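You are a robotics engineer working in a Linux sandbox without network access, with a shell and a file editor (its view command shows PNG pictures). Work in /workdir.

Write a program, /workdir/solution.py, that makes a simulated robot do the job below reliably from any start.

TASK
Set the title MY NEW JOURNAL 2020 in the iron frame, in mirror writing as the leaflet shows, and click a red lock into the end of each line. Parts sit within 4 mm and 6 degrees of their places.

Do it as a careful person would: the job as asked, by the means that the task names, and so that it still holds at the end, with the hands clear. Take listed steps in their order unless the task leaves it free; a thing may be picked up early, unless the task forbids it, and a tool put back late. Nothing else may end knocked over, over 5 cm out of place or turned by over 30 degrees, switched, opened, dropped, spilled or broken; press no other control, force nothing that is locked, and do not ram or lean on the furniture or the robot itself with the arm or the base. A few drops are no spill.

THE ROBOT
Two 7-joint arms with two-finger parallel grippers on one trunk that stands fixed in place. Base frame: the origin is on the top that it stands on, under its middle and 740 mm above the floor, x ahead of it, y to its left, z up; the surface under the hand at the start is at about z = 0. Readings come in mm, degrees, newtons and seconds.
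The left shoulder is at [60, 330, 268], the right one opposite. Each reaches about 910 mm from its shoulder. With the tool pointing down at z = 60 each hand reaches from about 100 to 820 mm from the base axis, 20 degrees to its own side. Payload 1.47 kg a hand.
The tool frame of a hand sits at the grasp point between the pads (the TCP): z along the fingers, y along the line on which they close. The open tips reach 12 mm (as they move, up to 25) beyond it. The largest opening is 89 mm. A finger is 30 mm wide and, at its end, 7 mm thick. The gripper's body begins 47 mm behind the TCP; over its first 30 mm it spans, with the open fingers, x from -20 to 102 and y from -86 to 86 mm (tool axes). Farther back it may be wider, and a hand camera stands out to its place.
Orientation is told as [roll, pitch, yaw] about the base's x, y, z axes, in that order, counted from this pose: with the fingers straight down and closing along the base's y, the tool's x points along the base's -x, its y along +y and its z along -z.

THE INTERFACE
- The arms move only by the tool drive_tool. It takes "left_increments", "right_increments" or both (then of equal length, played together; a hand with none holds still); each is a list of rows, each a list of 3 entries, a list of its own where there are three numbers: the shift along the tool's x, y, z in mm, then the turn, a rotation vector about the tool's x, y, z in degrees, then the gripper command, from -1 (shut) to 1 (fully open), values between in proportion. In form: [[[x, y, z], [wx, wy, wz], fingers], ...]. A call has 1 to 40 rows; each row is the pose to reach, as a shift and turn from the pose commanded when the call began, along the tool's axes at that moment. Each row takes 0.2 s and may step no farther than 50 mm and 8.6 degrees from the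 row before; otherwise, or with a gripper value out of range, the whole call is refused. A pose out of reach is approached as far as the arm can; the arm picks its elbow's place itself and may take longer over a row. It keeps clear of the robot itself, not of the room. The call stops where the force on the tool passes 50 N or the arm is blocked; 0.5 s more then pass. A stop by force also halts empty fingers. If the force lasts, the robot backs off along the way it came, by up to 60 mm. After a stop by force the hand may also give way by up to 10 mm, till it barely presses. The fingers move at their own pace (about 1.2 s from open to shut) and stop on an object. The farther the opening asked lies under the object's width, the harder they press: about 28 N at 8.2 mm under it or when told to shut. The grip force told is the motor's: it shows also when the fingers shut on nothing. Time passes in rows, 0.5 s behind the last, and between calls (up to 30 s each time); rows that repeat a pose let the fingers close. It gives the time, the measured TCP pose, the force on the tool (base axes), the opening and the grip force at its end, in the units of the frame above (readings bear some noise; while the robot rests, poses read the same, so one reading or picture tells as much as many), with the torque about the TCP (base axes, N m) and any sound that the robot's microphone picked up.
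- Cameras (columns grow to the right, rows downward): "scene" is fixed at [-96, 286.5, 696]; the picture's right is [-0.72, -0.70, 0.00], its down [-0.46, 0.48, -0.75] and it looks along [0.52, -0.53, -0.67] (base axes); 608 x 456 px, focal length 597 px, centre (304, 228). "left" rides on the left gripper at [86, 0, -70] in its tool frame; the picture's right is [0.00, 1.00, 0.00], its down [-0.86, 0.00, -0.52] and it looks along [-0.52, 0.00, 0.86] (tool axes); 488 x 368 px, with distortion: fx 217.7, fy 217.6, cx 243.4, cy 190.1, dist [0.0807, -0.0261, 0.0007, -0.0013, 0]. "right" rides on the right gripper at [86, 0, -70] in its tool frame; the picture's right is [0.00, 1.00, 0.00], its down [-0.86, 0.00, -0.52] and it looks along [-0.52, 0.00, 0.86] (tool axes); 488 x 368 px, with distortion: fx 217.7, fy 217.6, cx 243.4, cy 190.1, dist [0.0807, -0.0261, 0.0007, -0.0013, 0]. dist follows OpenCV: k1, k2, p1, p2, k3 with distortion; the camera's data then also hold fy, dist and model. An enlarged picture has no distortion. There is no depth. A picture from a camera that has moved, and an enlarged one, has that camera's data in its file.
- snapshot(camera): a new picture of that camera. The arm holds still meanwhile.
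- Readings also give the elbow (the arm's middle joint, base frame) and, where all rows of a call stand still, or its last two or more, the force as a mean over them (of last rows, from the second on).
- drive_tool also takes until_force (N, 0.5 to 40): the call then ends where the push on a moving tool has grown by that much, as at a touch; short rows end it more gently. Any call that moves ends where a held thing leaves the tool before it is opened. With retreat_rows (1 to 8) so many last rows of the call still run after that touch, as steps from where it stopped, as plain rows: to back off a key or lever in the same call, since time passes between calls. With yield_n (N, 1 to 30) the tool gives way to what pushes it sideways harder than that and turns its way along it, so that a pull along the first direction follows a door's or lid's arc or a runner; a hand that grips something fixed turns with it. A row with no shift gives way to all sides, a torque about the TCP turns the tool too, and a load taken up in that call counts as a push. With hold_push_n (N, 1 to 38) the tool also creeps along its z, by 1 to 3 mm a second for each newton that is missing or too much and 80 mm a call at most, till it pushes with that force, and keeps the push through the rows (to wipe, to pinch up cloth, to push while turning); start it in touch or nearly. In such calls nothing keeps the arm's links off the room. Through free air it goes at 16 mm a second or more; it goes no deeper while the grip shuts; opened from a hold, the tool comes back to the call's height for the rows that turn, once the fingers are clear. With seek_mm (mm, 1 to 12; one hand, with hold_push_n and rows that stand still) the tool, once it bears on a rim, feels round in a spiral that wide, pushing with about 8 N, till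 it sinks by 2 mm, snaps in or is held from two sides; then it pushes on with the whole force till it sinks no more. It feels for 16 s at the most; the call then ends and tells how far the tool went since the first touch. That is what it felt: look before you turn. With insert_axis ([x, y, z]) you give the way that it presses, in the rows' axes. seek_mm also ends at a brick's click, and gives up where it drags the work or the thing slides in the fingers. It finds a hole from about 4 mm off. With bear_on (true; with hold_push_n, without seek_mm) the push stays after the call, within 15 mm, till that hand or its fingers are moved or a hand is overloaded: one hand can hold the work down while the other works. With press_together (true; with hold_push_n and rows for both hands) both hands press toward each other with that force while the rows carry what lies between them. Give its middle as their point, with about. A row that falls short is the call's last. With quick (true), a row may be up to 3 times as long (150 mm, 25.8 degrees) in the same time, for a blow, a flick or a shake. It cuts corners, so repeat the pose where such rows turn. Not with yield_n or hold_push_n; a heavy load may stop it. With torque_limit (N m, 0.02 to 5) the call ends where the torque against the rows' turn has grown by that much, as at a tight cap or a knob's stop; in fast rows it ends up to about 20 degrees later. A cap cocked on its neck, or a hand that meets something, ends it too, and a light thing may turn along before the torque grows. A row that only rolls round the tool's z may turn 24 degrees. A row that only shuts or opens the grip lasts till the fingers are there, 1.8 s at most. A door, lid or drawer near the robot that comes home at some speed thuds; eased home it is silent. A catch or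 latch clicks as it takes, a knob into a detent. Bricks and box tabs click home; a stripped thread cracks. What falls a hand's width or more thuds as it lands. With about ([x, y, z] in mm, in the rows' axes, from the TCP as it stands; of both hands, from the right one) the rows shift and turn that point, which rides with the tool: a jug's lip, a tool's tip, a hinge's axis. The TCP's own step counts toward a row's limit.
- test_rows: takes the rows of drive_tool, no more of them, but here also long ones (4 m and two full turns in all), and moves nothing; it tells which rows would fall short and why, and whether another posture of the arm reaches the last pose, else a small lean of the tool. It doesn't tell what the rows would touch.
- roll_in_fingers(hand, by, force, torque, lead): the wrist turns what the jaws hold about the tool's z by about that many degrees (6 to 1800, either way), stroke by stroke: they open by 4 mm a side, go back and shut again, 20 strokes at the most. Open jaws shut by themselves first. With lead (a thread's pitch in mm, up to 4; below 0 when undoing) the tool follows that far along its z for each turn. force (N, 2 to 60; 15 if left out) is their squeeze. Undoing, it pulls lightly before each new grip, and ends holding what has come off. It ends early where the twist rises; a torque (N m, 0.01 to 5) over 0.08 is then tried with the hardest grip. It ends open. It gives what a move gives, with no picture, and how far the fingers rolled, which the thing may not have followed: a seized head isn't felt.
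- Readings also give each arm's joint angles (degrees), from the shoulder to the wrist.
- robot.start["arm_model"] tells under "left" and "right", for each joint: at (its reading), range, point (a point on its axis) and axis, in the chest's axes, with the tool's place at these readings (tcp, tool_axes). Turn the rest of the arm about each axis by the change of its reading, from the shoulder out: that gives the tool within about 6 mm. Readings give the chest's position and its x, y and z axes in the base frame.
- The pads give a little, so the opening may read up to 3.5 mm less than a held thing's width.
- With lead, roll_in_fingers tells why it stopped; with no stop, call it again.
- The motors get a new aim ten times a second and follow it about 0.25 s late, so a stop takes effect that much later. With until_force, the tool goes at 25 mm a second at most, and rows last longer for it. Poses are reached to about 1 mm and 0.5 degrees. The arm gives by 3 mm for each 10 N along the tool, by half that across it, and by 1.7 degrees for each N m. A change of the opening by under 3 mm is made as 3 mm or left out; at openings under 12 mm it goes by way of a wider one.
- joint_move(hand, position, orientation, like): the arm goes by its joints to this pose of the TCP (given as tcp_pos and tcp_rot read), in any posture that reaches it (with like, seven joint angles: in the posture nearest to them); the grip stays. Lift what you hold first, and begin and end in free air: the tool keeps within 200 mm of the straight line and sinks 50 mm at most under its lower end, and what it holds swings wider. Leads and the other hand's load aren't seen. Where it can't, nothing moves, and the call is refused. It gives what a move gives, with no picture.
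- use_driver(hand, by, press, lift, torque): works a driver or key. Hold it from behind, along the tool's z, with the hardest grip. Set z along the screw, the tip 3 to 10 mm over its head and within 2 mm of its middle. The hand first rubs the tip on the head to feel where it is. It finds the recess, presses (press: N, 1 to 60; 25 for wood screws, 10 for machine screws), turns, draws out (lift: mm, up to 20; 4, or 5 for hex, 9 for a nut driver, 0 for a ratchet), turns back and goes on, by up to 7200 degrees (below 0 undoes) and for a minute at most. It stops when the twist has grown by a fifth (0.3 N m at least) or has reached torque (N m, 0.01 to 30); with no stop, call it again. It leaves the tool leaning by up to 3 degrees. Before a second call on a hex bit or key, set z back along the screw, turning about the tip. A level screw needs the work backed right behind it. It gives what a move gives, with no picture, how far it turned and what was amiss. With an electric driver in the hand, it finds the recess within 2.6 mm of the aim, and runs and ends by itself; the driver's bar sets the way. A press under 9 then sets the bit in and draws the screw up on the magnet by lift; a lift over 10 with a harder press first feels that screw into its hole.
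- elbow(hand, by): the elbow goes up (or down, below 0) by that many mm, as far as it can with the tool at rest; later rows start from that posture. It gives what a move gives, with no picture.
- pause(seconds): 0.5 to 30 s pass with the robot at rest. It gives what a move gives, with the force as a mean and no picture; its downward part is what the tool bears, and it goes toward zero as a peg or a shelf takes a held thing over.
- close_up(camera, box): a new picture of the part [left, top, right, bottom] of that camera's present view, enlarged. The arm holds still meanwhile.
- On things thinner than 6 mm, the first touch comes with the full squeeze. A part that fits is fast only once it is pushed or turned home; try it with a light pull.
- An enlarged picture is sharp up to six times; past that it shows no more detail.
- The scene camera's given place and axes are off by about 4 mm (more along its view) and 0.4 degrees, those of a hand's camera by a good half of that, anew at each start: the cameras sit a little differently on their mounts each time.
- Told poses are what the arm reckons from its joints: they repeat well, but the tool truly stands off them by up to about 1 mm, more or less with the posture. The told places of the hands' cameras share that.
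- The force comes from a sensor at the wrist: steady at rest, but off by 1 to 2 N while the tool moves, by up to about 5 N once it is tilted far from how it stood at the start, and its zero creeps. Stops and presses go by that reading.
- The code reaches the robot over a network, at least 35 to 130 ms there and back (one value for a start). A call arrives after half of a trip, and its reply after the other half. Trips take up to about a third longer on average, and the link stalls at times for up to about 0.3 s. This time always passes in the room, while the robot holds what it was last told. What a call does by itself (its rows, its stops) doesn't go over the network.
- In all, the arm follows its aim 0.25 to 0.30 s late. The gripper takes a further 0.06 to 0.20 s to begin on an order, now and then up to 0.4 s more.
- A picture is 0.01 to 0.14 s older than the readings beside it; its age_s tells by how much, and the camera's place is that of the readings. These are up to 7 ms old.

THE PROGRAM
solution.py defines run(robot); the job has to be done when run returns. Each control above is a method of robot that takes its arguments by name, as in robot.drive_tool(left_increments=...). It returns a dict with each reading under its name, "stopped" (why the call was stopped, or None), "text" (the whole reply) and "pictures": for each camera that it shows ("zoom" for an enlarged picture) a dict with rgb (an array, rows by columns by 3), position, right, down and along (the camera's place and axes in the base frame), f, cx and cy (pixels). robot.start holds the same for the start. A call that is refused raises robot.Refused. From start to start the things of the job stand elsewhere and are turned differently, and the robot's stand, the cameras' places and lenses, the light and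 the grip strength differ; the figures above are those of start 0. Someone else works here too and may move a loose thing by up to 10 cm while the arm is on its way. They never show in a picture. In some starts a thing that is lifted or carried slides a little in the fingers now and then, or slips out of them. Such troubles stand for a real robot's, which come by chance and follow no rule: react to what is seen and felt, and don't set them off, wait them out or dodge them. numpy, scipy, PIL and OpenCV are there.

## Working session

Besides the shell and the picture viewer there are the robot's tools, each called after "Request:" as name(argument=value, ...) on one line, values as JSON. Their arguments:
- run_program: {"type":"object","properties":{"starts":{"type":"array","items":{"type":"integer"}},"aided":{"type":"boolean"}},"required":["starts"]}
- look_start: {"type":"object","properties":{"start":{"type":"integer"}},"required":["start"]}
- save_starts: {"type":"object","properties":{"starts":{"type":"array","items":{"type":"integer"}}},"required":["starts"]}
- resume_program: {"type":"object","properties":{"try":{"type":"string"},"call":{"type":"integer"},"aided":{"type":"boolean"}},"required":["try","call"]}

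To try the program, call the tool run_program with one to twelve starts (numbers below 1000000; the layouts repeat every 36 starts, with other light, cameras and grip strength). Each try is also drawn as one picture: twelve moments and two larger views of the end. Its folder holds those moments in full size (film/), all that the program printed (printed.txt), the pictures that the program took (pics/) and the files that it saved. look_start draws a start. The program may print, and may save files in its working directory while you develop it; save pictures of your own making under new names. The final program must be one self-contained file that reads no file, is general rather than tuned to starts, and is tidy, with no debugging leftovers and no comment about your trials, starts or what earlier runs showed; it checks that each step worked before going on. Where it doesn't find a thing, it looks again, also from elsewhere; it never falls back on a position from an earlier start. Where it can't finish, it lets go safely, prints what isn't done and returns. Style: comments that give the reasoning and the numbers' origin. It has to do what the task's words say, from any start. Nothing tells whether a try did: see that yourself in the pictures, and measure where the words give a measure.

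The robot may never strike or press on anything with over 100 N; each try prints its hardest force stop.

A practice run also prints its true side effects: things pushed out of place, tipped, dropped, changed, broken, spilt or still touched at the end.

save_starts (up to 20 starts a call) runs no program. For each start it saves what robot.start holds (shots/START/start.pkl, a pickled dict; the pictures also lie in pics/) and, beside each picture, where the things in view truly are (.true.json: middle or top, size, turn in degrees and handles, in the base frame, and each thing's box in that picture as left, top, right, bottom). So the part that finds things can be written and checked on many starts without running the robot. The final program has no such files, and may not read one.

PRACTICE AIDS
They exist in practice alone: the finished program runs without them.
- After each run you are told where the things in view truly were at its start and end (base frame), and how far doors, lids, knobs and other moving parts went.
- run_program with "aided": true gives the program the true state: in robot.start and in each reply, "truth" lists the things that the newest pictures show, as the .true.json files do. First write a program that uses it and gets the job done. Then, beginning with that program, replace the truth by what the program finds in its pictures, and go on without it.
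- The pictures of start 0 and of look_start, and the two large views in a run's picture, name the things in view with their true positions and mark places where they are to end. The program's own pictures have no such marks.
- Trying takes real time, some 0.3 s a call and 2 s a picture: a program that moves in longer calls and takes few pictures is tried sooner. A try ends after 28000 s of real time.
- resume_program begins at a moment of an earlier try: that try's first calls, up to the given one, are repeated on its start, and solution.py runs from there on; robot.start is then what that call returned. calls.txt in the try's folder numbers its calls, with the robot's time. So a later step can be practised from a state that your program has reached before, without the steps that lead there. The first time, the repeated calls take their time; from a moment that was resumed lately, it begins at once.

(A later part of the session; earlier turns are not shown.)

```bash
cd /workdir; cat src/50_motion* src/70_hands*
```

```text
# ---------------------------------------------------------------- moving

CARRY = 44.0            # height of a carried part's foot: over everything loose, yet a short fall
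EMPTY = 12.0            # an opening at which the fingers can hold none of the parts
PLAIN = 70.0            # the strain that is put up with just to have a look


class Trouble(Exception):
    """A step did not work; the message says what was seen or felt."""


class NoWay(Trouble):
    """The arm cannot get there; it stands in free air and has touched nothing."""


class Lost(Trouble):
    """A thing has been looked for everywhere in vain."""


class Slipped(Trouble):
    """The held part has left the fingers."""


class Arm:
    """One arm: its latest readings, the pose it was last told, and its moves and pictures."""

    def __init__(self, robot, side, room):
        self.robot, self.side, self.reading = robot, side, robot.start
        self.planner = Planner(room, side)
        self.lens = View(robot.start["pictures"][side])
        self.aim, self.opening = self.measured, FULL_OPENING
        self.load = None        # spheres round the held part, in the hand's axes
        self.mount = None
        self.settled = True
        self.snaps = 0          # how many the microphone has heard

    measured = property(lambda self: hand_pose(self.reading, self.side))
    joints = property(lambda self: np.array(self.reading[self.side + "_joint angles"]))
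    force = property(lambda self: np.array(self.reading[self.side + "_force"]))
    width = property(lambda self: self.reading[self.side + "_gripper_width"])

    def shape(self):
        """Spheres round the gripper as it is now, and round what it holds."""
        gripper = gripper_spheres(round(self.width))
        return gripper if self.load is None else np.vstack([gripper, self.load])

    def call(self, control, **arguments):
        try:
            self.reading = control(**arguments)
        except self.robot.Refused as refusal:
            raise NoWay(str(refusal)) from refusal
        self.settled = control == self.robot.pause
        self.snaps += "snap" in str(self.reading.get("heard"))
        if self.load is not None and (self.width < EMPTY or "left the" in (self.reading["stopped"] or "")):
            self.load, self.aim = None, self.measured
            raise Slipped("the part slipped out of the fingers")

    def settle(self):
        if not self.settled:
            self.call(self.robot.pause, seconds=0.5)

    def rows(self, goal, step):
        """The straight way to the goal as the robot takes it, in rows of `step` mm."""
        shift, turn = moved(np.linalg.inv(self.aim), goal[:3, 3]), turn_between(self.aim, goal)
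        count = int(np.clip(np.ceil(max(np.linalg.norm(shift) / step, np.linalg.norm(turn) / 5)), 1, 40))
        flip, fingers = FLIP.diagonal()[:3], 2 * self.opening / FULL_OPENING - 1
        return {self.side + "_increments": [[(shift * flip * k).tolist(), (turn * flip * k).tolist(), fingers]
                                            for k in np.arange(1, count + 1) / count]}

    def can_drive(self, goal):
        return "would fall short" not in self.robot.test_rows(**self.rows(goal, 15))["text"]

    def drive(self, goal, step=25.0, touch=None):
        """Go straight to the goal. With `touch` (N) the move ends at such a push, and the answer
        says whether it did; any other stop is a trouble."""
        start = self.aim
        shift, turn = moved(np.linalg.inv(start), goal[:3, 3]), turn_between(start, goal)
        self.call(self.robot.drive_tool, **self.rows(goal, step), **({"until_force": touch} if touch else {}))
        self.aim, why = goal, self.reading["stopped"]
        if not why:
            return False
        if not touch or "changed by" not in why:
            self.aim = self.measured
            raise Trouble(why)
        # After a touch the robot's aim stays on the rows' line, as far along as the tool has come.
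        share = moved(np.linalg.inv(start), self.measured[:3, 3]) @ shift / max(shift @ shift, 1e-6)
        self.aim = start @ pose(*shift * share)
        self.aim[:3, :3] = start[:3, :3] @ Rotation.from_rotvec(turn * np.clip(share, 0, 1), degrees=True).as_matrix()
        return True

    def shift(self, offset, **how):
        return self.drive(pose(*offset) @ self.aim, **how)

    def rise(self):
        """Straight up, till the fingers and their load are at carrying height."""
        shape = self.shape()
        lowest = np.min(moved(self.aim, shape[:, :3])[:, 2] - shape[:, 3])
        if lowest < CARRY - 1:
            self.shift([0, 0, CARRY - lowest], step=15)

    def fingers(self, opening):
        if opening != self.opening:
            self.opening = min(opening, FULL_OPENING)
            self.drive(self.aim)

    def joint_move(self, posture):
        """One straight move of the joints; the answer says whether the arm took that posture."""
        T = self.planner.mirror @ hand_at(posture) @ self.planner.mirror
        try:
            self.call(self.robot.joint_move, hand=self.side, position=T[:3, 3].tolist(), like=posture.tolist(),
                      orientation=Rotation.from_matrix(T[:3, :3]).as_euler("xyz", degrees=True).tolist())
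        except NoWay:
            return False
        self.aim = T
        if self.reading["stopped"]:
            self.aim = self.measured
            raise Trouble(self.reading["stopped"])
        return np.linalg.norm(elbow_at(self.joints) - elbow_at(posture)) < 25

    def travel(self, goal):
        """Go to this posture by a route that the planner has checked, leg by leg."""
        barred = []
        for _ in range(5):
            route = self.planner.route(self.joints, goal, self.shape(), self.load is not None, barred)
            if route is None:
                break
            for posture in route:
                leg = (self.joints, posture)
                if not self.joint_move(posture):
                    barred.append(leg)
                    break
            else:
                return
        raise NoWay("no clear route")

    def go(self, T, limit=np.inf):
        """Travel to this pose of the hand in the best posture that is clear, within a limit of strain."""
        postures = self.planner.postures(T, self.joints)
        if len(postures):
            clear = (self.planner.gap(postures, self.shape(), TRAVEL_FLOOR) > 4) & (strain(postures) < limit)
            for posture in postures[clear][:3]:
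                with contextlib.suppress(NoWay):
                    return self.travel(posture)
        raise NoWay("no clear posture")

    def go_to_see(self, T, height, slant=20):
        """Bring the camera over the origin of T, looking along T's x and so many degrees off plumb
        (20 is the middle of its free view); the answer says whether that worked."""
        try:
            self.go(T @ pose(86 - np.tan(np.radians(slant)) * (height + 70), 0, height), PLAIN)
        except NoWay:
            return False
        return True

    def look(self, point=None, radius=None):
        """A picture at rest: the whole view, or one enlarged to `radius` mm about the point."""
        self.settle()
        if point is None:
            pictures = self.robot.snapshot(camera=self.side)["pictures"]
        else:
            view = self.lens.from_hand(self.measured)
            half = view.size / 2 * min(radius * view.scale(point) / (view.size[1] / 2), 1)
            middle = np.clip(view.pixels(point), half, view.size - half)
            pictures = self.robot.close_up(camera=self.side, box=np.r_[middle - half, middle + half].tolist())["pictures"]
        return View(pictures.get("zoom") or pictures[self.side], self.mount)
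# ---------------------------------------------------------------- taking parts up and putting them down

# With the TCP this high over a part's foot, the tips stay 1.7 mm above the frame's wood when the
# part stands in its channel, and still hold 9 mm of it.
GRIP_HEIGHT = 36.5

# The hand's pose in the part's axes, the size between the fingers, and whether the part can go
# into the frame as it is held.
Grip = collections.namedtuple("Grip", "hand size direct")


def direct_grips(kind):
    """From above by the head and foot sides, the fingers 2 mm short of the side that is to meet
    the neighbour; the camera may be on either side."""
    return [Grip(pose(kind.width / 2 - FINGER_HALF - 2, 0, GRIP_HEIGHT, yaw), DEPTH, True) for yaw in (0, 180)]


@functools.cache
def fetching_grips(kind, way_up):
    """Grips for a part that lies in one of its six ways and cannot be taken directly: by either
    pair of sides, leaning or askew to get at it close to something, or leaning to turn it over.
    Each comes with a toll for its awkwardness and for the quarter turns that are left to do."""
    rest, grips = kind.rests[way_up], []
    extent = np.abs(rest[:3, :3]) @ kind.size
    for yaw, skew, side, lean in itertools.product((0, 90, 180, 270), (0, 14, -14, 28, -28), (1, -1),
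                                                   (0, 12, 24, 35, 45, 55)):
        length, size = np.abs(pose(yaw=yaw + skew)[:2, :2]) @ extent[:2]
        dip, reach = FINGER_HALF * np.sin(np.radians(lean)), FINGER_HALF * np.cos(np.radians(lean))
        # Where the middle of the tips goes: the fingers may take it nearer to one end, or higher up,
        # as long as they cover a good corner of it.
        if not lean:
            spots = [(slide, tips) for slide in (0, 9)[side < 0:] for tips in (5, extent[2] - 10)]
        else:
            spots = [(0, 5 + dip), (length / 2 - 7, 5 + dip)] if lean < 55 else []
        # Taken at 35 degrees and set down at 55, or the reverse, it makes a quarter turn; the camera
        # can be below only at 35. The tips' corners then clear the table by 2 mm both times.
        if skew:
            spots = spots[:1]
        elif way_up and lean == (55 if side > 0 else 35):
            spots.append((2 + reach - length / 2, 2 + dip))
        for slide, tips in spots:
            hand = pose(yaw=yaw + skew) @ pose(side * slide, 0, tips, pitch=side * lean) @ pose(z=TIP)
            grip = Grip(np.linalg.inv(rest) @ hand, size, False)
            grips.append((150 + 4 * lean + 25 * abs(skew) + 700 * round(1 - best_rest(kind, grip)[2, 2]), grip))
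    return grips


def clears_table(T, opening):
    """Whether the gripper at T keeps its tips over the table and its body over what lies there:
    it may lean by 55 degrees with the camera above, by 35 with the camera below."""
    balls = gripper_spheres(round(opening))
    return -0.84 < T[2, 0] < 0.6 and np.min(moved(T, balls[:, :3])[:, 2] - balls[:, 3]) > 0


def best_rest(kind, grip):
    """The most upright way in which a part held like this can be laid down."""
    return next((rest for rest in kind.rests if clears_table(rest @ grip.hand, grip.size + 10)),
                max(kind.rests, key=lambda rest: (rest @ grip.hand)[2, 2]))


class Handler:
    """Takes parts off the table and puts them back on it."""

    def __init__(self, arm, survey):
        self.arm, self.survey = arm, survey
        self.kind = self.grip = None        # of the part that was taken last
        self.failed = []                    # poses of the hand at which a grip went wrong

    def finger_room(self, T, opening, but=None):
        """How far the gripper at T keeps off the frame and the parts."""
        balls = gripper_spheres(round(opening))
        balls = np.c_[moved(T, balls[:, :3]), balls[:, 3]][None]
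        boxes = [part.box() for part in self.survey.parts if part is not but and np.linalg.norm(part.place - T[:2, 3]) < 200]
        boxes.append((self.survey.frame, (*FRAME_OUTER, WOOD_TOP)))
        boxes += [Part(1, kind, self.survey.frame @ place).box() for kind, place in self.survey.placed]
        return box_gap(balls, boxes)[0]

    def way_down(self, T, opening, margin):
        """The best posture, CARRY above T, from which the hand can sink straight to T with this
        margin: (cost, posture), or None."""
        planner, hand = self.arm.planner, gripper_spheres(round(opening))
        above = planner.postures(pose(z=CARRY) @ T, self.arm.joints)
        if len(above):
            above = above[planner.gap(above, hand, 0, own=12) > margin]
        if not len(above):
            return None
        way = follow(above, [0, 0, -CARRY])
        gap = planner.gap(np.vstack(way[[0, 3, 5]]), hand, 0, own=8).reshape(3, -1).min(axis=0)
        # Joints that turn much for so short a way are near a singular posture, where the elbow swings.
        clear = ((gap > margin) & (np.abs(way[-1] - above).max(axis=1) < 25)
                 & np.all((way[-1] > JOINT_RANGE[0] + 3) & (way[-1] < JOINT_RANGE[1] - 3), axis=1))
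        cost = (strain(above) + strain(way[-1]) + np.linalg.norm(above - self.arm.joints, axis=1) / 10
                + 50 * np.maximum(10 - gap, 0))
        return (cost[clear].min(), above[clear][cost[clear].argmin()]) if clear.any() else None

    def grips_for(self, kind, T, usable):
        """The grips for a part at T, each with a toll for the steps that it leaves to be done, the
        least first: (toll, grip)."""
        way_up = way_up_of(kind, T)
        grips = [(0, grip) for grip in direct_grips(kind) if not way_up and usable(grip)]
        grips += fetching_grips(kind, way_up)
        return sorted(grips, key=lambda entry: entry[0])

    def approaches(self, part, usable):
        """Ways to take the part, the best first: (part's pose, grip, opening, posture above it).
        Tight places, a leaning hand and the need for a second grip all count against a way."""
        kind, ways = part.kind, []
        choices = [(toll, part.T @ pose(yaw=yaw), grip) for toll, grip in self.grips_for(kind, part.T, usable)
                   for yaw in range(0, 360, kind.period if grip.direct else 360)]
        for toll, T, grip in choices:
            if len(ways) >= 3 and sorted(way[0] for way in ways)[2] < toll:
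                break
            toll += 400 * sum(np.abs((T @ grip.hand - other) * [10, 10, 10, 1]).max() < 4 for other in self.failed)
            for opening in (grip.size + 13, grip.size + 7):
                room = self.finger_room(T @ grip.hand, opening, part)
                way = room > -3 and clears_table(T @ grip.hand, opening) and self.way_down(T @ grip.hand, opening, -2)
                if way:
                    ways.append((toll + 150 * max(2 - room, 0) + way[0], T, grip, opening, way[1]))
                    if room > 2 and way[0] < 200:
                        break
                toll += 60
        return [way[1:] for way in sorted(ways, key=lambda way: way[0])]

    def pick(self, part, usable):
        """Go to the part, look at it again and lift it."""
        arm, survey, kind = self.arm, self.survey, part.kind
        for T, grip, opening, posture in self.approaches(part, usable)[:12]:
            arm.fingers(opening)
            with contextlib.suppress(NoWay):
                arm.travel(posture)
                if arm.can_drive(T @ grip.hand):
                    break
        else:
            raise Trouble("found no way to reach it")
        # It, or a neighbour, may have been moved while the arm was on its way.
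        room = self.finger_room(T @ grip.hand, opening, part)
        part = survey.look_again(part)
        planned, T = T, min((part.T @ pose(yaw=yaw) for yaw in range(0, 360, kind.period)),
                            key=functools.partial(angle_between, T))
        if np.linalg.norm((T - planned)[:3, 3]) > 7 or angle_between(T, planned) > 8:
            raise Trouble("it has been moved")
        if self.finger_room(T @ grip.hand, opening, part) < min(room - 2, 0):
            raise Trouble("something has come into the fingers' way")
        arm.drive(pose(z=CARRY - 12) @ T @ grip.hand)
        self.close_on(kind, T, grip)
        survey.parts.remove(part)
        arm.rise()

    def close_on(self, kind, T, grip):
        """Sink the open fingers round the part at T and shut them on it."""
        arm, opening = self.arm, self.arm.opening
        if arm.drive(T @ grip.hand, step=2, touch=5):
            self.failed.append(T @ grip.hand)
            raise Trouble("the fingers met something on their way down")
        arm.fingers(0)
        # A part that is taken askew may turn square to the pads, and they may miss its relief.
        if not (grip.size - 2.5 if grip.direct else EMPTY) < arm.width < grip.size + 2.5:
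            self.failed.append(T @ grip.hand)
            width = arm.width
            arm.fingers(opening)
            raise Trouble(f"the fingers closed to {width:.0f} mm, not on it")
        self.hold(kind, grip)

    def hold(self, kind, grip):
        self.kind, self.grip = kind, grip
        self.arm.load = np.c_[moved(np.linalg.inv(grip.hand), kind.corners), np.zeros(8)]

    def retake(self, kind, T, grip):
        """Take a badly seated part out of the frame; the answer says whether it came."""
        arm = self.arm
        arm.fingers(DEPTH + 12)
        arm.drive(pose(z=CARRY - 16) @ T @ grip.hand)
        self.close_on(kind, T, grip)
        if arm.shift([0, 0, 12], step=1, touch=6):
            self.let_go(6)
        arm.rise()
        return arm.load is not None

    def let_go(self, play):
        self.arm.load = None
        self.arm.fingers(self.grip.size + play)

    def free_places(self):
        """Places on bare table, in easy reach and away from other things, the handiest first."""
        survey, places = self.survey, SEARCH_GRID[:, :2]
        bare = distance_transform_edt(survey.room.table, sampling=CELL)[cell_of(*places.T)]
        outside = np.abs(moved(np.linalg.inv(survey.frame), SEARCH_GRID)[:, :2]) - FRAME_OUTER
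        room = np.min([np.linalg.norm(places - part.place, axis=1) - 18 for part in survey.parts]
                      + [outside.max(axis=1), bare + 15, survey.room.gap(SEARCH_GRID) - 40], axis=0)
        reach = np.linalg.norm(places - SHOULDER[:2], axis=1)
        detour = sum(np.linalg.norm(places - T[:2, 3], axis=1) for T in (survey.frame, self.arm.aim))
        merit = np.minimum(room, 50) - detour / 25 - np.maximum(np.abs(reach - 400) - 130, 0) / 3
        order = np.argsort(-merit)
        return places[order[room[order] > 30]]

    def put_down(self, usable):
        """Lay the held part on free table, as upright as the grip lets it, and turned so that the
        best of the next grips can take it."""
        arm, kind, grip = self.arm, self.kind, self.grip
        rest = best_rest(kind, grip)
        onward = self.grips_for(kind, rest, usable)
        onward = [then for toll, then in onward if toll < onward[0][0] + 100]
        now = yaw_of(arm.aim) - yaw_of(rest @ grip.hand)
        for place, turn in itertools.product(self.free_places()[:60:2], (0, 45, -45, 90, -90, 135, -135, 180)):
            T = pose(*place, 0, now + turn) @ rest
            hand = T @ grip.hand
            way = self.finger_room(hand, grip.size + 10) > 3 and self.way_down(hand, grip.size + 10, 12)
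            if not way or way[0] > 400 or not any(self.finger_room(T @ then.hand, then.size + 13) > 4
                                                  and self.way_down(T @ then.hand, then.size + 13, 14) for then in onward):
                continue
            with contextlib.suppress(NoWay):
                arm.travel(way[1])
                if not arm.can_drive(hand):
                    continue
                # The part may hang a little lower than it was taken; much more means a thing below.
                if not arm.drive(pose(z=3) @ hand, step=2, touch=4):
                    arm.drive(pose(z=-2) @ hand, step=0.8, touch=3)
                if arm.aim[2, 3] - hand[2, 3] > 11:
                    arm.drive(pose(z=CARRY) @ hand)
                    continue
                self.let_go(10)
                self.survey.parts.append(Part(0.99 * (rest is kind.rests[0]), kind, T))
                arm.rise()
                if rest is not kind.rests[0]:       # a side that was hidden may show now
                    self.survey.inspect(place, kind)
                return
        raise Trouble("found no free place to put it down")

    def check_grip(self):
        """Where the held part is, from a close picture; if it has slid, the grip is noted anew.
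        It can only slide and turn along the pads, so other guesses are tried in that plane."""
        arm, kind = self.arm, self.kind
        view = arm.look(moved(arm.measured @ np.linalg.inv(self.grip.hand), [0, 0, 10]), 32)
        expected = view.hand @ np.linalg.inv(self.grip.hand)
        middle = view.hand @ pose(*moved(np.linalg.inv(self.grip.hand), [0, 0, 15]))
        fits = []
        for x, z, pitch in sorted(itertools.product((0, -3, 3, -6, 6), (0, -3, 3, -6, 6), (0, -10, 10, -22, 22)),
                                  key=lambda guess: np.linalg.norm(np.divide(guess, (1, 1, 3)))):
            guess = middle @ pose(x, 0, z, pitch=pitch) @ np.linalg.inv(middle) @ expected
            T, support = fit_part([view], kind, guess, (3, 1, 3, 0.4, 4, 0.2), WIDE_REACHES, middle)
            # The pads' edges can pass for the part's, so the face and a short slide count too.
            merit = support + 0.3 * kind.likeness(view, T) - np.linalg.norm((T - expected)[:3, 3]) / 100
            fits.append((merit, support, T))
            if merit > 0.7:
                break
        _, support, T = max(fits, key=lambda fit: fit[0])
        # Between the dark pads a part looks 1.5 % smaller, and so farther off, than it is.
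        T = pose(*0.015 * (view.eye - T[:3, 3])) @ T
        slid = np.linalg.inv(expected) @ T
        LOG.note("held", round(support, 2), slid[:3, 3].round(1), turn_between(expected, T).round(0))
        if support < 0.5:
            self.grip = self.grip._replace(direct=False)
            raise Trouble("it does not show in the fingers as it should")
        if np.abs(moved(slid, [0, 0, 15]) - [0, 0, 15]).max() > 2.8 or angle_between(expected, T) > 6:
            self.hold(kind, Grip(np.linalg.inv(T) @ view.hand, self.grip.size, False))
            raise Trouble("it has slid in the fingers")
        return T
```

```bash
cd /workdir; cat src/80_job* dev/t_tight.py dev/log_tail.py
```

```text
# ---------------------------------------------------------------- the job

SHUT_TIP = 24.3         # how far the shut fingertips reach past the TCP; by touch on the table


def slots():
    """Each part's kind and pose in the frame, in the leaflet's order: the lines one by one, packed
    from the right, and then the locks, each in the middle of the space left at a line's end."""
    letters, locks = [], []
    for names, y, half in LINES:
        edge = half
        for kind in map(KINDS.get, names):
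            letters.append((kind, pose(edge - kind.width / 2, y, FLOOR)))
            edge -= kind.width
        locks.append((KINDS[LOCK], pose((edge - half) / 2, y, FLOOR)))
    return letters + locks


class Job:
    def __init__(self, robot):
        self.robot, self.room = robot, Room()
        self.start_views = {name: View(picture) for name, picture in robot.start["pictures"].items()}
        for name, view in self.start_views.items():
            self.room.add(view, 6 if name == "scene" else 2, table_tint(view))
        self.arm = Arm(robot, "right", self.room)
        self.survey = Survey(self.arm, self.room)
        self.handler = Handler(self.arm, self.survey)

    def prepare(self):
        """Fold the left arm away over its own base, then find the frame and the parts."""
        left, survey = Arm(self.robot, "left", self.room), self.survey
        left.planner.note_other_arm(self.arm.joints)
        with contextlib.suppress(NoWay):
            left.go(pose(340, 330, 400, 180))
        self.arm.planner.note_other_arm(left.joints)
        survey.frame = max((search_frame(view, table_tint(view)) for view in self.start_views.values()),
                           key=lambda found: found[0])[1]
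        survey.calibrate()
        survey.search(survey.frame[:2, 3], 420, lambda: not survey.lacking(ALL_PARTS), 8)

    def find(self, kind, around):
        """A part of this kind: one that has fallen, since it may be in the way, or else the nearest.
        If one is missing, look for it first `around` where it was lost and then everywhere: from
        above, at each unread lump, and on the frame."""
        survey = self.survey

        def complete():
            return kind.name not in survey.lacking(ALL_PARTS)

        for middle, spread, tries in ((around, 140, 2), (survey.frame[:2, 3], 500, 8), (around, 250, 4)):
            survey.search(middle, spread, complete, tries)
            for part in sorted(survey.parts, key=lambda part: np.linalg.norm(part.place - middle)):
                if (not complete() and not part.sure and part in survey.parts
                        and np.linalg.norm(part.place - middle) < 1.3 * spread):
                    survey.inspect(part.place, kind)
            if not complete():
                survey.inspect_frame(kind)
        found = [part for part in survey.parts if part.sure and part.kind is kind]
        if not found:
            raise Lost("it is nowhere to be seen")
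        return min(found, key=lambda part: (part.standing, np.linalg.norm(part.place - survey.frame[:2, 3])))

    def insert(self, slot):
        """Lower the held part into its channel and let go of it. Type goes in a little left of its
        place and slides home; a lock, with under 3 mm of play, first feels for the last letter."""
        arm, survey, handler = self.arm, self.survey, self.handler
        kind, (x, y, _) = handler.kind, slot[:3, 3]
        entry = x - (6 if kind.name == LOCK else 10)
        arm.go(survey.frame @ pose(entry, y, CARRY) @ handler.grip.hand)
        # The part and the frame are measured from the same spot, so the camera's errors cancel.
        part = handler.check_grip()
        seen = np.linalg.inv(survey.frame_below(moved(part, kind.corners))) @ part
        hold = np.linalg.inv(survey.frame @ pose(*seen[:3, 3], yaw_of(seen))) @ arm.measured
        LOG.note("seen", (seen[:3, 3] - [entry, y, CARRY]).round(1), round(yaw_of(seen), 1))

        def to(*place, **how):
            return arm.drive(survey.frame @ pose(*place) @ hold, **how)

        def where():
            return (np.linalg.inv(survey.frame) @ arm.aim @ np.linalg.inv(hold))[:3, 3]

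        def pack(home):
            """Push to the right till the line is tight, then ease off till nothing presses."""
            free = arm.force
            for _ in range(5):
                before = where()[0]
                if not to(home + 5, *where()[1:], step=0.6, touch=3):
                    raise Trouble("nothing stopped it along the channel")
                if where()[0] > home - 0.5 or where()[0] < before + 0.5:
                    break
            LOG.note("slid", round(where()[0] - home, 1))
            if where()[0] < home - 4.5:         # more than the picture of the held part can be off
                raise Trouble("it stuck on its way along the channel")
            for _ in range(4):
                to(*where() - [0.8, 0, 0])
                if (free - arm.force) @ survey.frame[:3, 0] < 0.8:
                    break

        if np.linalg.norm(seen[:2, 3] - [entry, y]) > 3:
            to(entry, y, CARRY)
        if to(entry, y, WOOD_TOP + 2.5, step=2.5, touch=5) and where()[2] > WOOD_TOP + 5:
            raise Trouble("it met something above the channel")
        if kind.name == LOCK:
            pack(x + 1.4)
            entry = where()[0] - 0.9
        # The channel is 1 mm wider than the part; where it catches on the rim, try beside.
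        for dx, dy in ((0, 0), (0, -0.7), (0, 0.7), (0, -1.4), (0, 1.4), (-0.8, 0), (0.8, 0), (-0.8, -0.7),
                       (-0.8, 0.7), (0.8, -0.7), (0.8, 0.7), (0, -2.1), (0, 2.1)):
            if dx or dy or kind.name == LOCK:
                to(entry + dx, y + dy, min(where()[2] + 1.2, WOOD_TOP + 2.5))
            caught = to(entry + dx, y + dy, FLOOR + 3.5, step=0.7, touch=3)
            LOG.note("down", dx, dy, round(where()[2], 1))
            if not caught:
                break
        else:
            raise Trouble("it would not enter the channel")
        if kind.name != LOCK:
            pack(x)
        if not to(*where()[:2], FLOOR - 6, step=0.7, touch=3):
            raise Trouble("it found no floor in the channel")
        LOG.note("floor", round(where()[2], 1))
        handler.let_go(6)

    def feel_top(self, kind, T):
        """Touch the part at T with the shut fingertips, which end 2.5 mm short of its neighbour.
        Gives how much higher it stands than one on the channel's floor."""
        arm = self.arm
        arm.fingers(0)
        top = FLOOR + kind.height + SHUT_TIP
        target = pose(*moved(T, [kind.width / 2 - FINGER_HALF - 2.5, 0, 0])[:2], top, yaw_of(arm.aim))
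        if not arm.drive(pose(z=8) @ target, step=3, touch=5):
            arm.drive(pose(z=-4) @ target, step=0.7, touch=3)
        LOG.note("top", round(arm.aim[2, 3] - top, 1))
        return arm.aim[2, 3] - top

    def click(self):
        """Press the lock under the fingertips home; the answer says whether it was heard to take."""
        arm = self.arm
        arm.settle()
        rest, snaps = arm.force, arm.snaps
        # The arm gives 1 mm for 2.4 N, and slews sideways as it does; locks take up to 35 N.
        for _ in range(14):
            push = arm.force - rest
            if arm.snaps > snaps or push[2] > 43:
                break
            arm.shift([*(0.1 * push[:2]), -np.clip((45 - push[2]) / 3, 0.7, 2.5)], step=0.9)
        LOG.note("pressed", (arm.force - rest).round(1), arm.snaps - snaps)
        return arm.snaps > snaps

    def secure(self, kind, slot):
        """Check the part that has just been let go, and click it home if it is a lock."""
        arm, survey = self.arm, self.survey
        T = survey.seated(arm.look(moved(survey.frame @ slot, [0, 0, 15]), 35), kind, slot)
        if T is not None and kind.name != LOCK:
            return True
        # An unclicked lock stands 1 mm high; a part that rests on the rim stands 4 mm high or more.
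        good = -2 < self.feel_top(kind, survey.frame @ slot if T is None else T) < 2.8
        good = good and (kind.name != LOCK or self.click())
        arm.rise()
        return good

    def set_part(self, kind, slot, around=None):
        """Bring one part home, taking each next step from how things stand after the last."""
        arm, survey, handler = self.arm, self.survey, self.handler

        def usable(grip):
            return handler.way_down(survey.frame @ slot @ grip.hand, DEPTH + 6, 5) is not None

        around, released, troubles = survey.frame[:2, 3] if around is None else around, False, 0
        for _ in range(40):
            try:
                arm.rise()
                if released:
                    if self.secure(kind, slot) or not handler.retake(kind, survey.frame @ slot, handler.grip):
                        return survey.placed.append((kind, slot))
                    released = False
                elif arm.load is None:
                    part = self.find(kind, around)
                    around = part.place
                    handler.pick(part, usable)
                elif handler.grip.direct:
                    self.insert(slot)
                    released = True
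                else:
                    handler.put_down(usable)
            except Lost:
                raise
            except Trouble as trouble:
                LOG.note("TROUBLE", kind.name, trouble); print("TROUBLE", kind.name, LOG.n, str(trouble)[:70])
                troubles += 1
                if troubles == 12:
                    raise
                if isinstance(trouble, Slipped):
                    around, released = arm.measured[:2, 3], False
                    survey.doubt(around)
                elif arm.load is not None and troubles % 2 == 0:      # a fresh grip may do better
                    handler.grip = handler.grip._replace(direct=False)
        raise Trouble("it took too many steps")

    def withdraw(self):
        """Stand whatever is still held on the table, and lift the hand clear."""
        with contextlib.suppress(Trouble):
            self.arm.rise()
            if self.arm.load is not None:
                self.handler.put_down(lambda grip: True)


def run(robot):
    global JOB
    job = JOB = Job(robot)
    todo = slots()
    try:
        job.prepare()
        while todo:
            LOG.note("PART", todo[0][0].name)
            job.set_part(*todo[0])
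            del todo[0]
        LOG.note("PART audit")
        for kind, _ in job.survey.audit():
            print(f"{kind.name} does not show in its place.")
    except Trouble as trouble:
        print(f"Stopped: {trouble}. Not set:", *(kind.name for kind, _ in todo))
        job.withdraw()
import sys; sys.path.insert(0,'/workdir/dev')
from t_grips import *
for run,name in [('019_start14','U'),('019_start16','0'),('019_start15','L')]:
    J=load('runs/'+run,'end.pkl'); H=J.handler; S=J.survey
    kind,slot=[s for s in slots() if s[0].name==name][0]
    def usable(grip): return H.way_down(S.frame@slot@grip.hand,DEPTH+6,5) is not None
    home=H.way_down(S.frame@slot@direct_grips(kind)[0].hand,32,5) or H.way_down(S.frame@slot@direct_grips(kind)[1].hand,32,5); J.arm.reading['right_joint angles']=home[1]
    S.parts=[p for p in S.parts if p.sure or min(np.linalg.norm(p.place-o.place) for o in S.parts if o.sure)>30]
    for p in [p for p in S.parts if p.sure and p.kind is kind]:
        t=time.time(); W=H.approaches(p,usable); print(run,name,p.place,len(W),'%.1fs'%(time.time()-t))
        for T,g,op,q in W[:5]:
            r=J.arm.planner.route(home[1],q,gripper_spheres(round(op))); lean=np.degrees(np.arccos(g.hand[2,2]))
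            print('   ','D' if g.direct else 'F%.0f'%lean,'op+%.0f'%(op-g.size),q,'s%.0f g%.0f %.0f f%.0f r%s'%(strain(q),J.arm.planner.gap(q,gripper_spheres(round(op)),0)[0],J.arm.planner.gap(follow(q[None],[0,0,-44])[-1],gripper_spheres(round(op)),0)[0],H.finger_room(T@g.hand,op,p),r and len(r)))

# ---- development only: log every call, keep the state
import pickle, time, traceback
class Logged:
    def __init__(s, r):
        s._r=r; s.start=r.start; s.Refused=r.Refused; s.n=0; s.log=open('log.txt','w'); s.fn={}; s.t0=time.time(); s.cap=1100
    def note(s,*a): print('   #',*a,file=s.log,flush=True)
    def __getattr__(s,name):
        if name not in s.fn:
            def f(**kw):
                s.n+=1
                if s.n>s.cap or time.time()-s.t0>1500: raise RuntimeError('cap')
                try: r=getattr(s._r,name)(**kw)
                except s.Refused as e:
                    print(s.n,name,'REFUSED',e,{k:np.round(v,1).tolist() for k,v in kw.items() if k in('position','orientation','like','box')},file=s.log,flush=True); raise
                h=kw.get('hand') or ('left' if 'left_increments' in kw else 'right'); t='%d %s'%(s.n,name[:5])
                if h+'_tcp_pos' in r:
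                    t+=' t%.0f %s %s F%s w%s'%(r['time_s'],r[h+'_tcp_pos'],r[h+'_tcp_rot'],r[h+'_force'],r[h+'_gripper_width'])
                    if name=='joint_move': t+=' q%s dq%s'%(np.round(kw['like']).astype(int).tolist(),np.round(np.subtract(r[h+'_joint angles'],kw['like'])).astype(int).tolist())
                    if name=='drive_tool': t+=' by%s q%s'%(np.round(kw[h+'_increments'][-1][0],1).tolist(),np.round(r[h+'_joint angles']).astype(int).tolist())
                if r.get('stopped'): t+=' STOP '+('touch' if 'changed by' in r['stopped'] else r['stopped'])
                if name=='test_rows': t+=' '+r['text'][:170]
                if r.get('heard'): t+=' HEARD '+str(r['heard'])
                print(t.replace(', ',','),file=s.log,flush=True); return r
            s.fn[name]=f
        return s.fn[name]
_run=run
_prepare=Job.prepare
def prepare(self):
    _prepare(self); S=self.survey
    LOG.note('mount',np.round(self.arm.mount,2),'frame',S.frame[:2,3].round(1),round(yaw_of(S.frame),2),'lacking',S.lacking(ALL_PARTS))
    pickle.dump(dict(room=S.room.__dict__,frame=S.frame,mount=self.arm.mount,parts=[(p.certainty,p.kind.name,p.T) for p in S.parts],tint=S.table_colour),open('state.pkl','wb'))
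Job.prepare=prepare
def run(robot):
    global LOG
    LOG=Logged(robot)
    try: _run(LOG)
    except Exception: traceback.print_exc(file=LOG.log); print(traceback.format_exc()[-400:])
    try:
        S=JOB.survey; pickle.dump(dict(room=S.room.__dict__,frame=S.frame,mount=JOB.arm.mount,parts=[(p.certainty,p.kind.name,p.T) for p in S.parts],placed=[(k.name,T) for k,T in S.placed],tint=S.table_colour),open('end.pkl','wb'))
    except Exception: pass
    print('calls',LOG.n,'real %.0f s'%(time.time()-LOG.t0),'cpu %.0f'%time.process_time())
```

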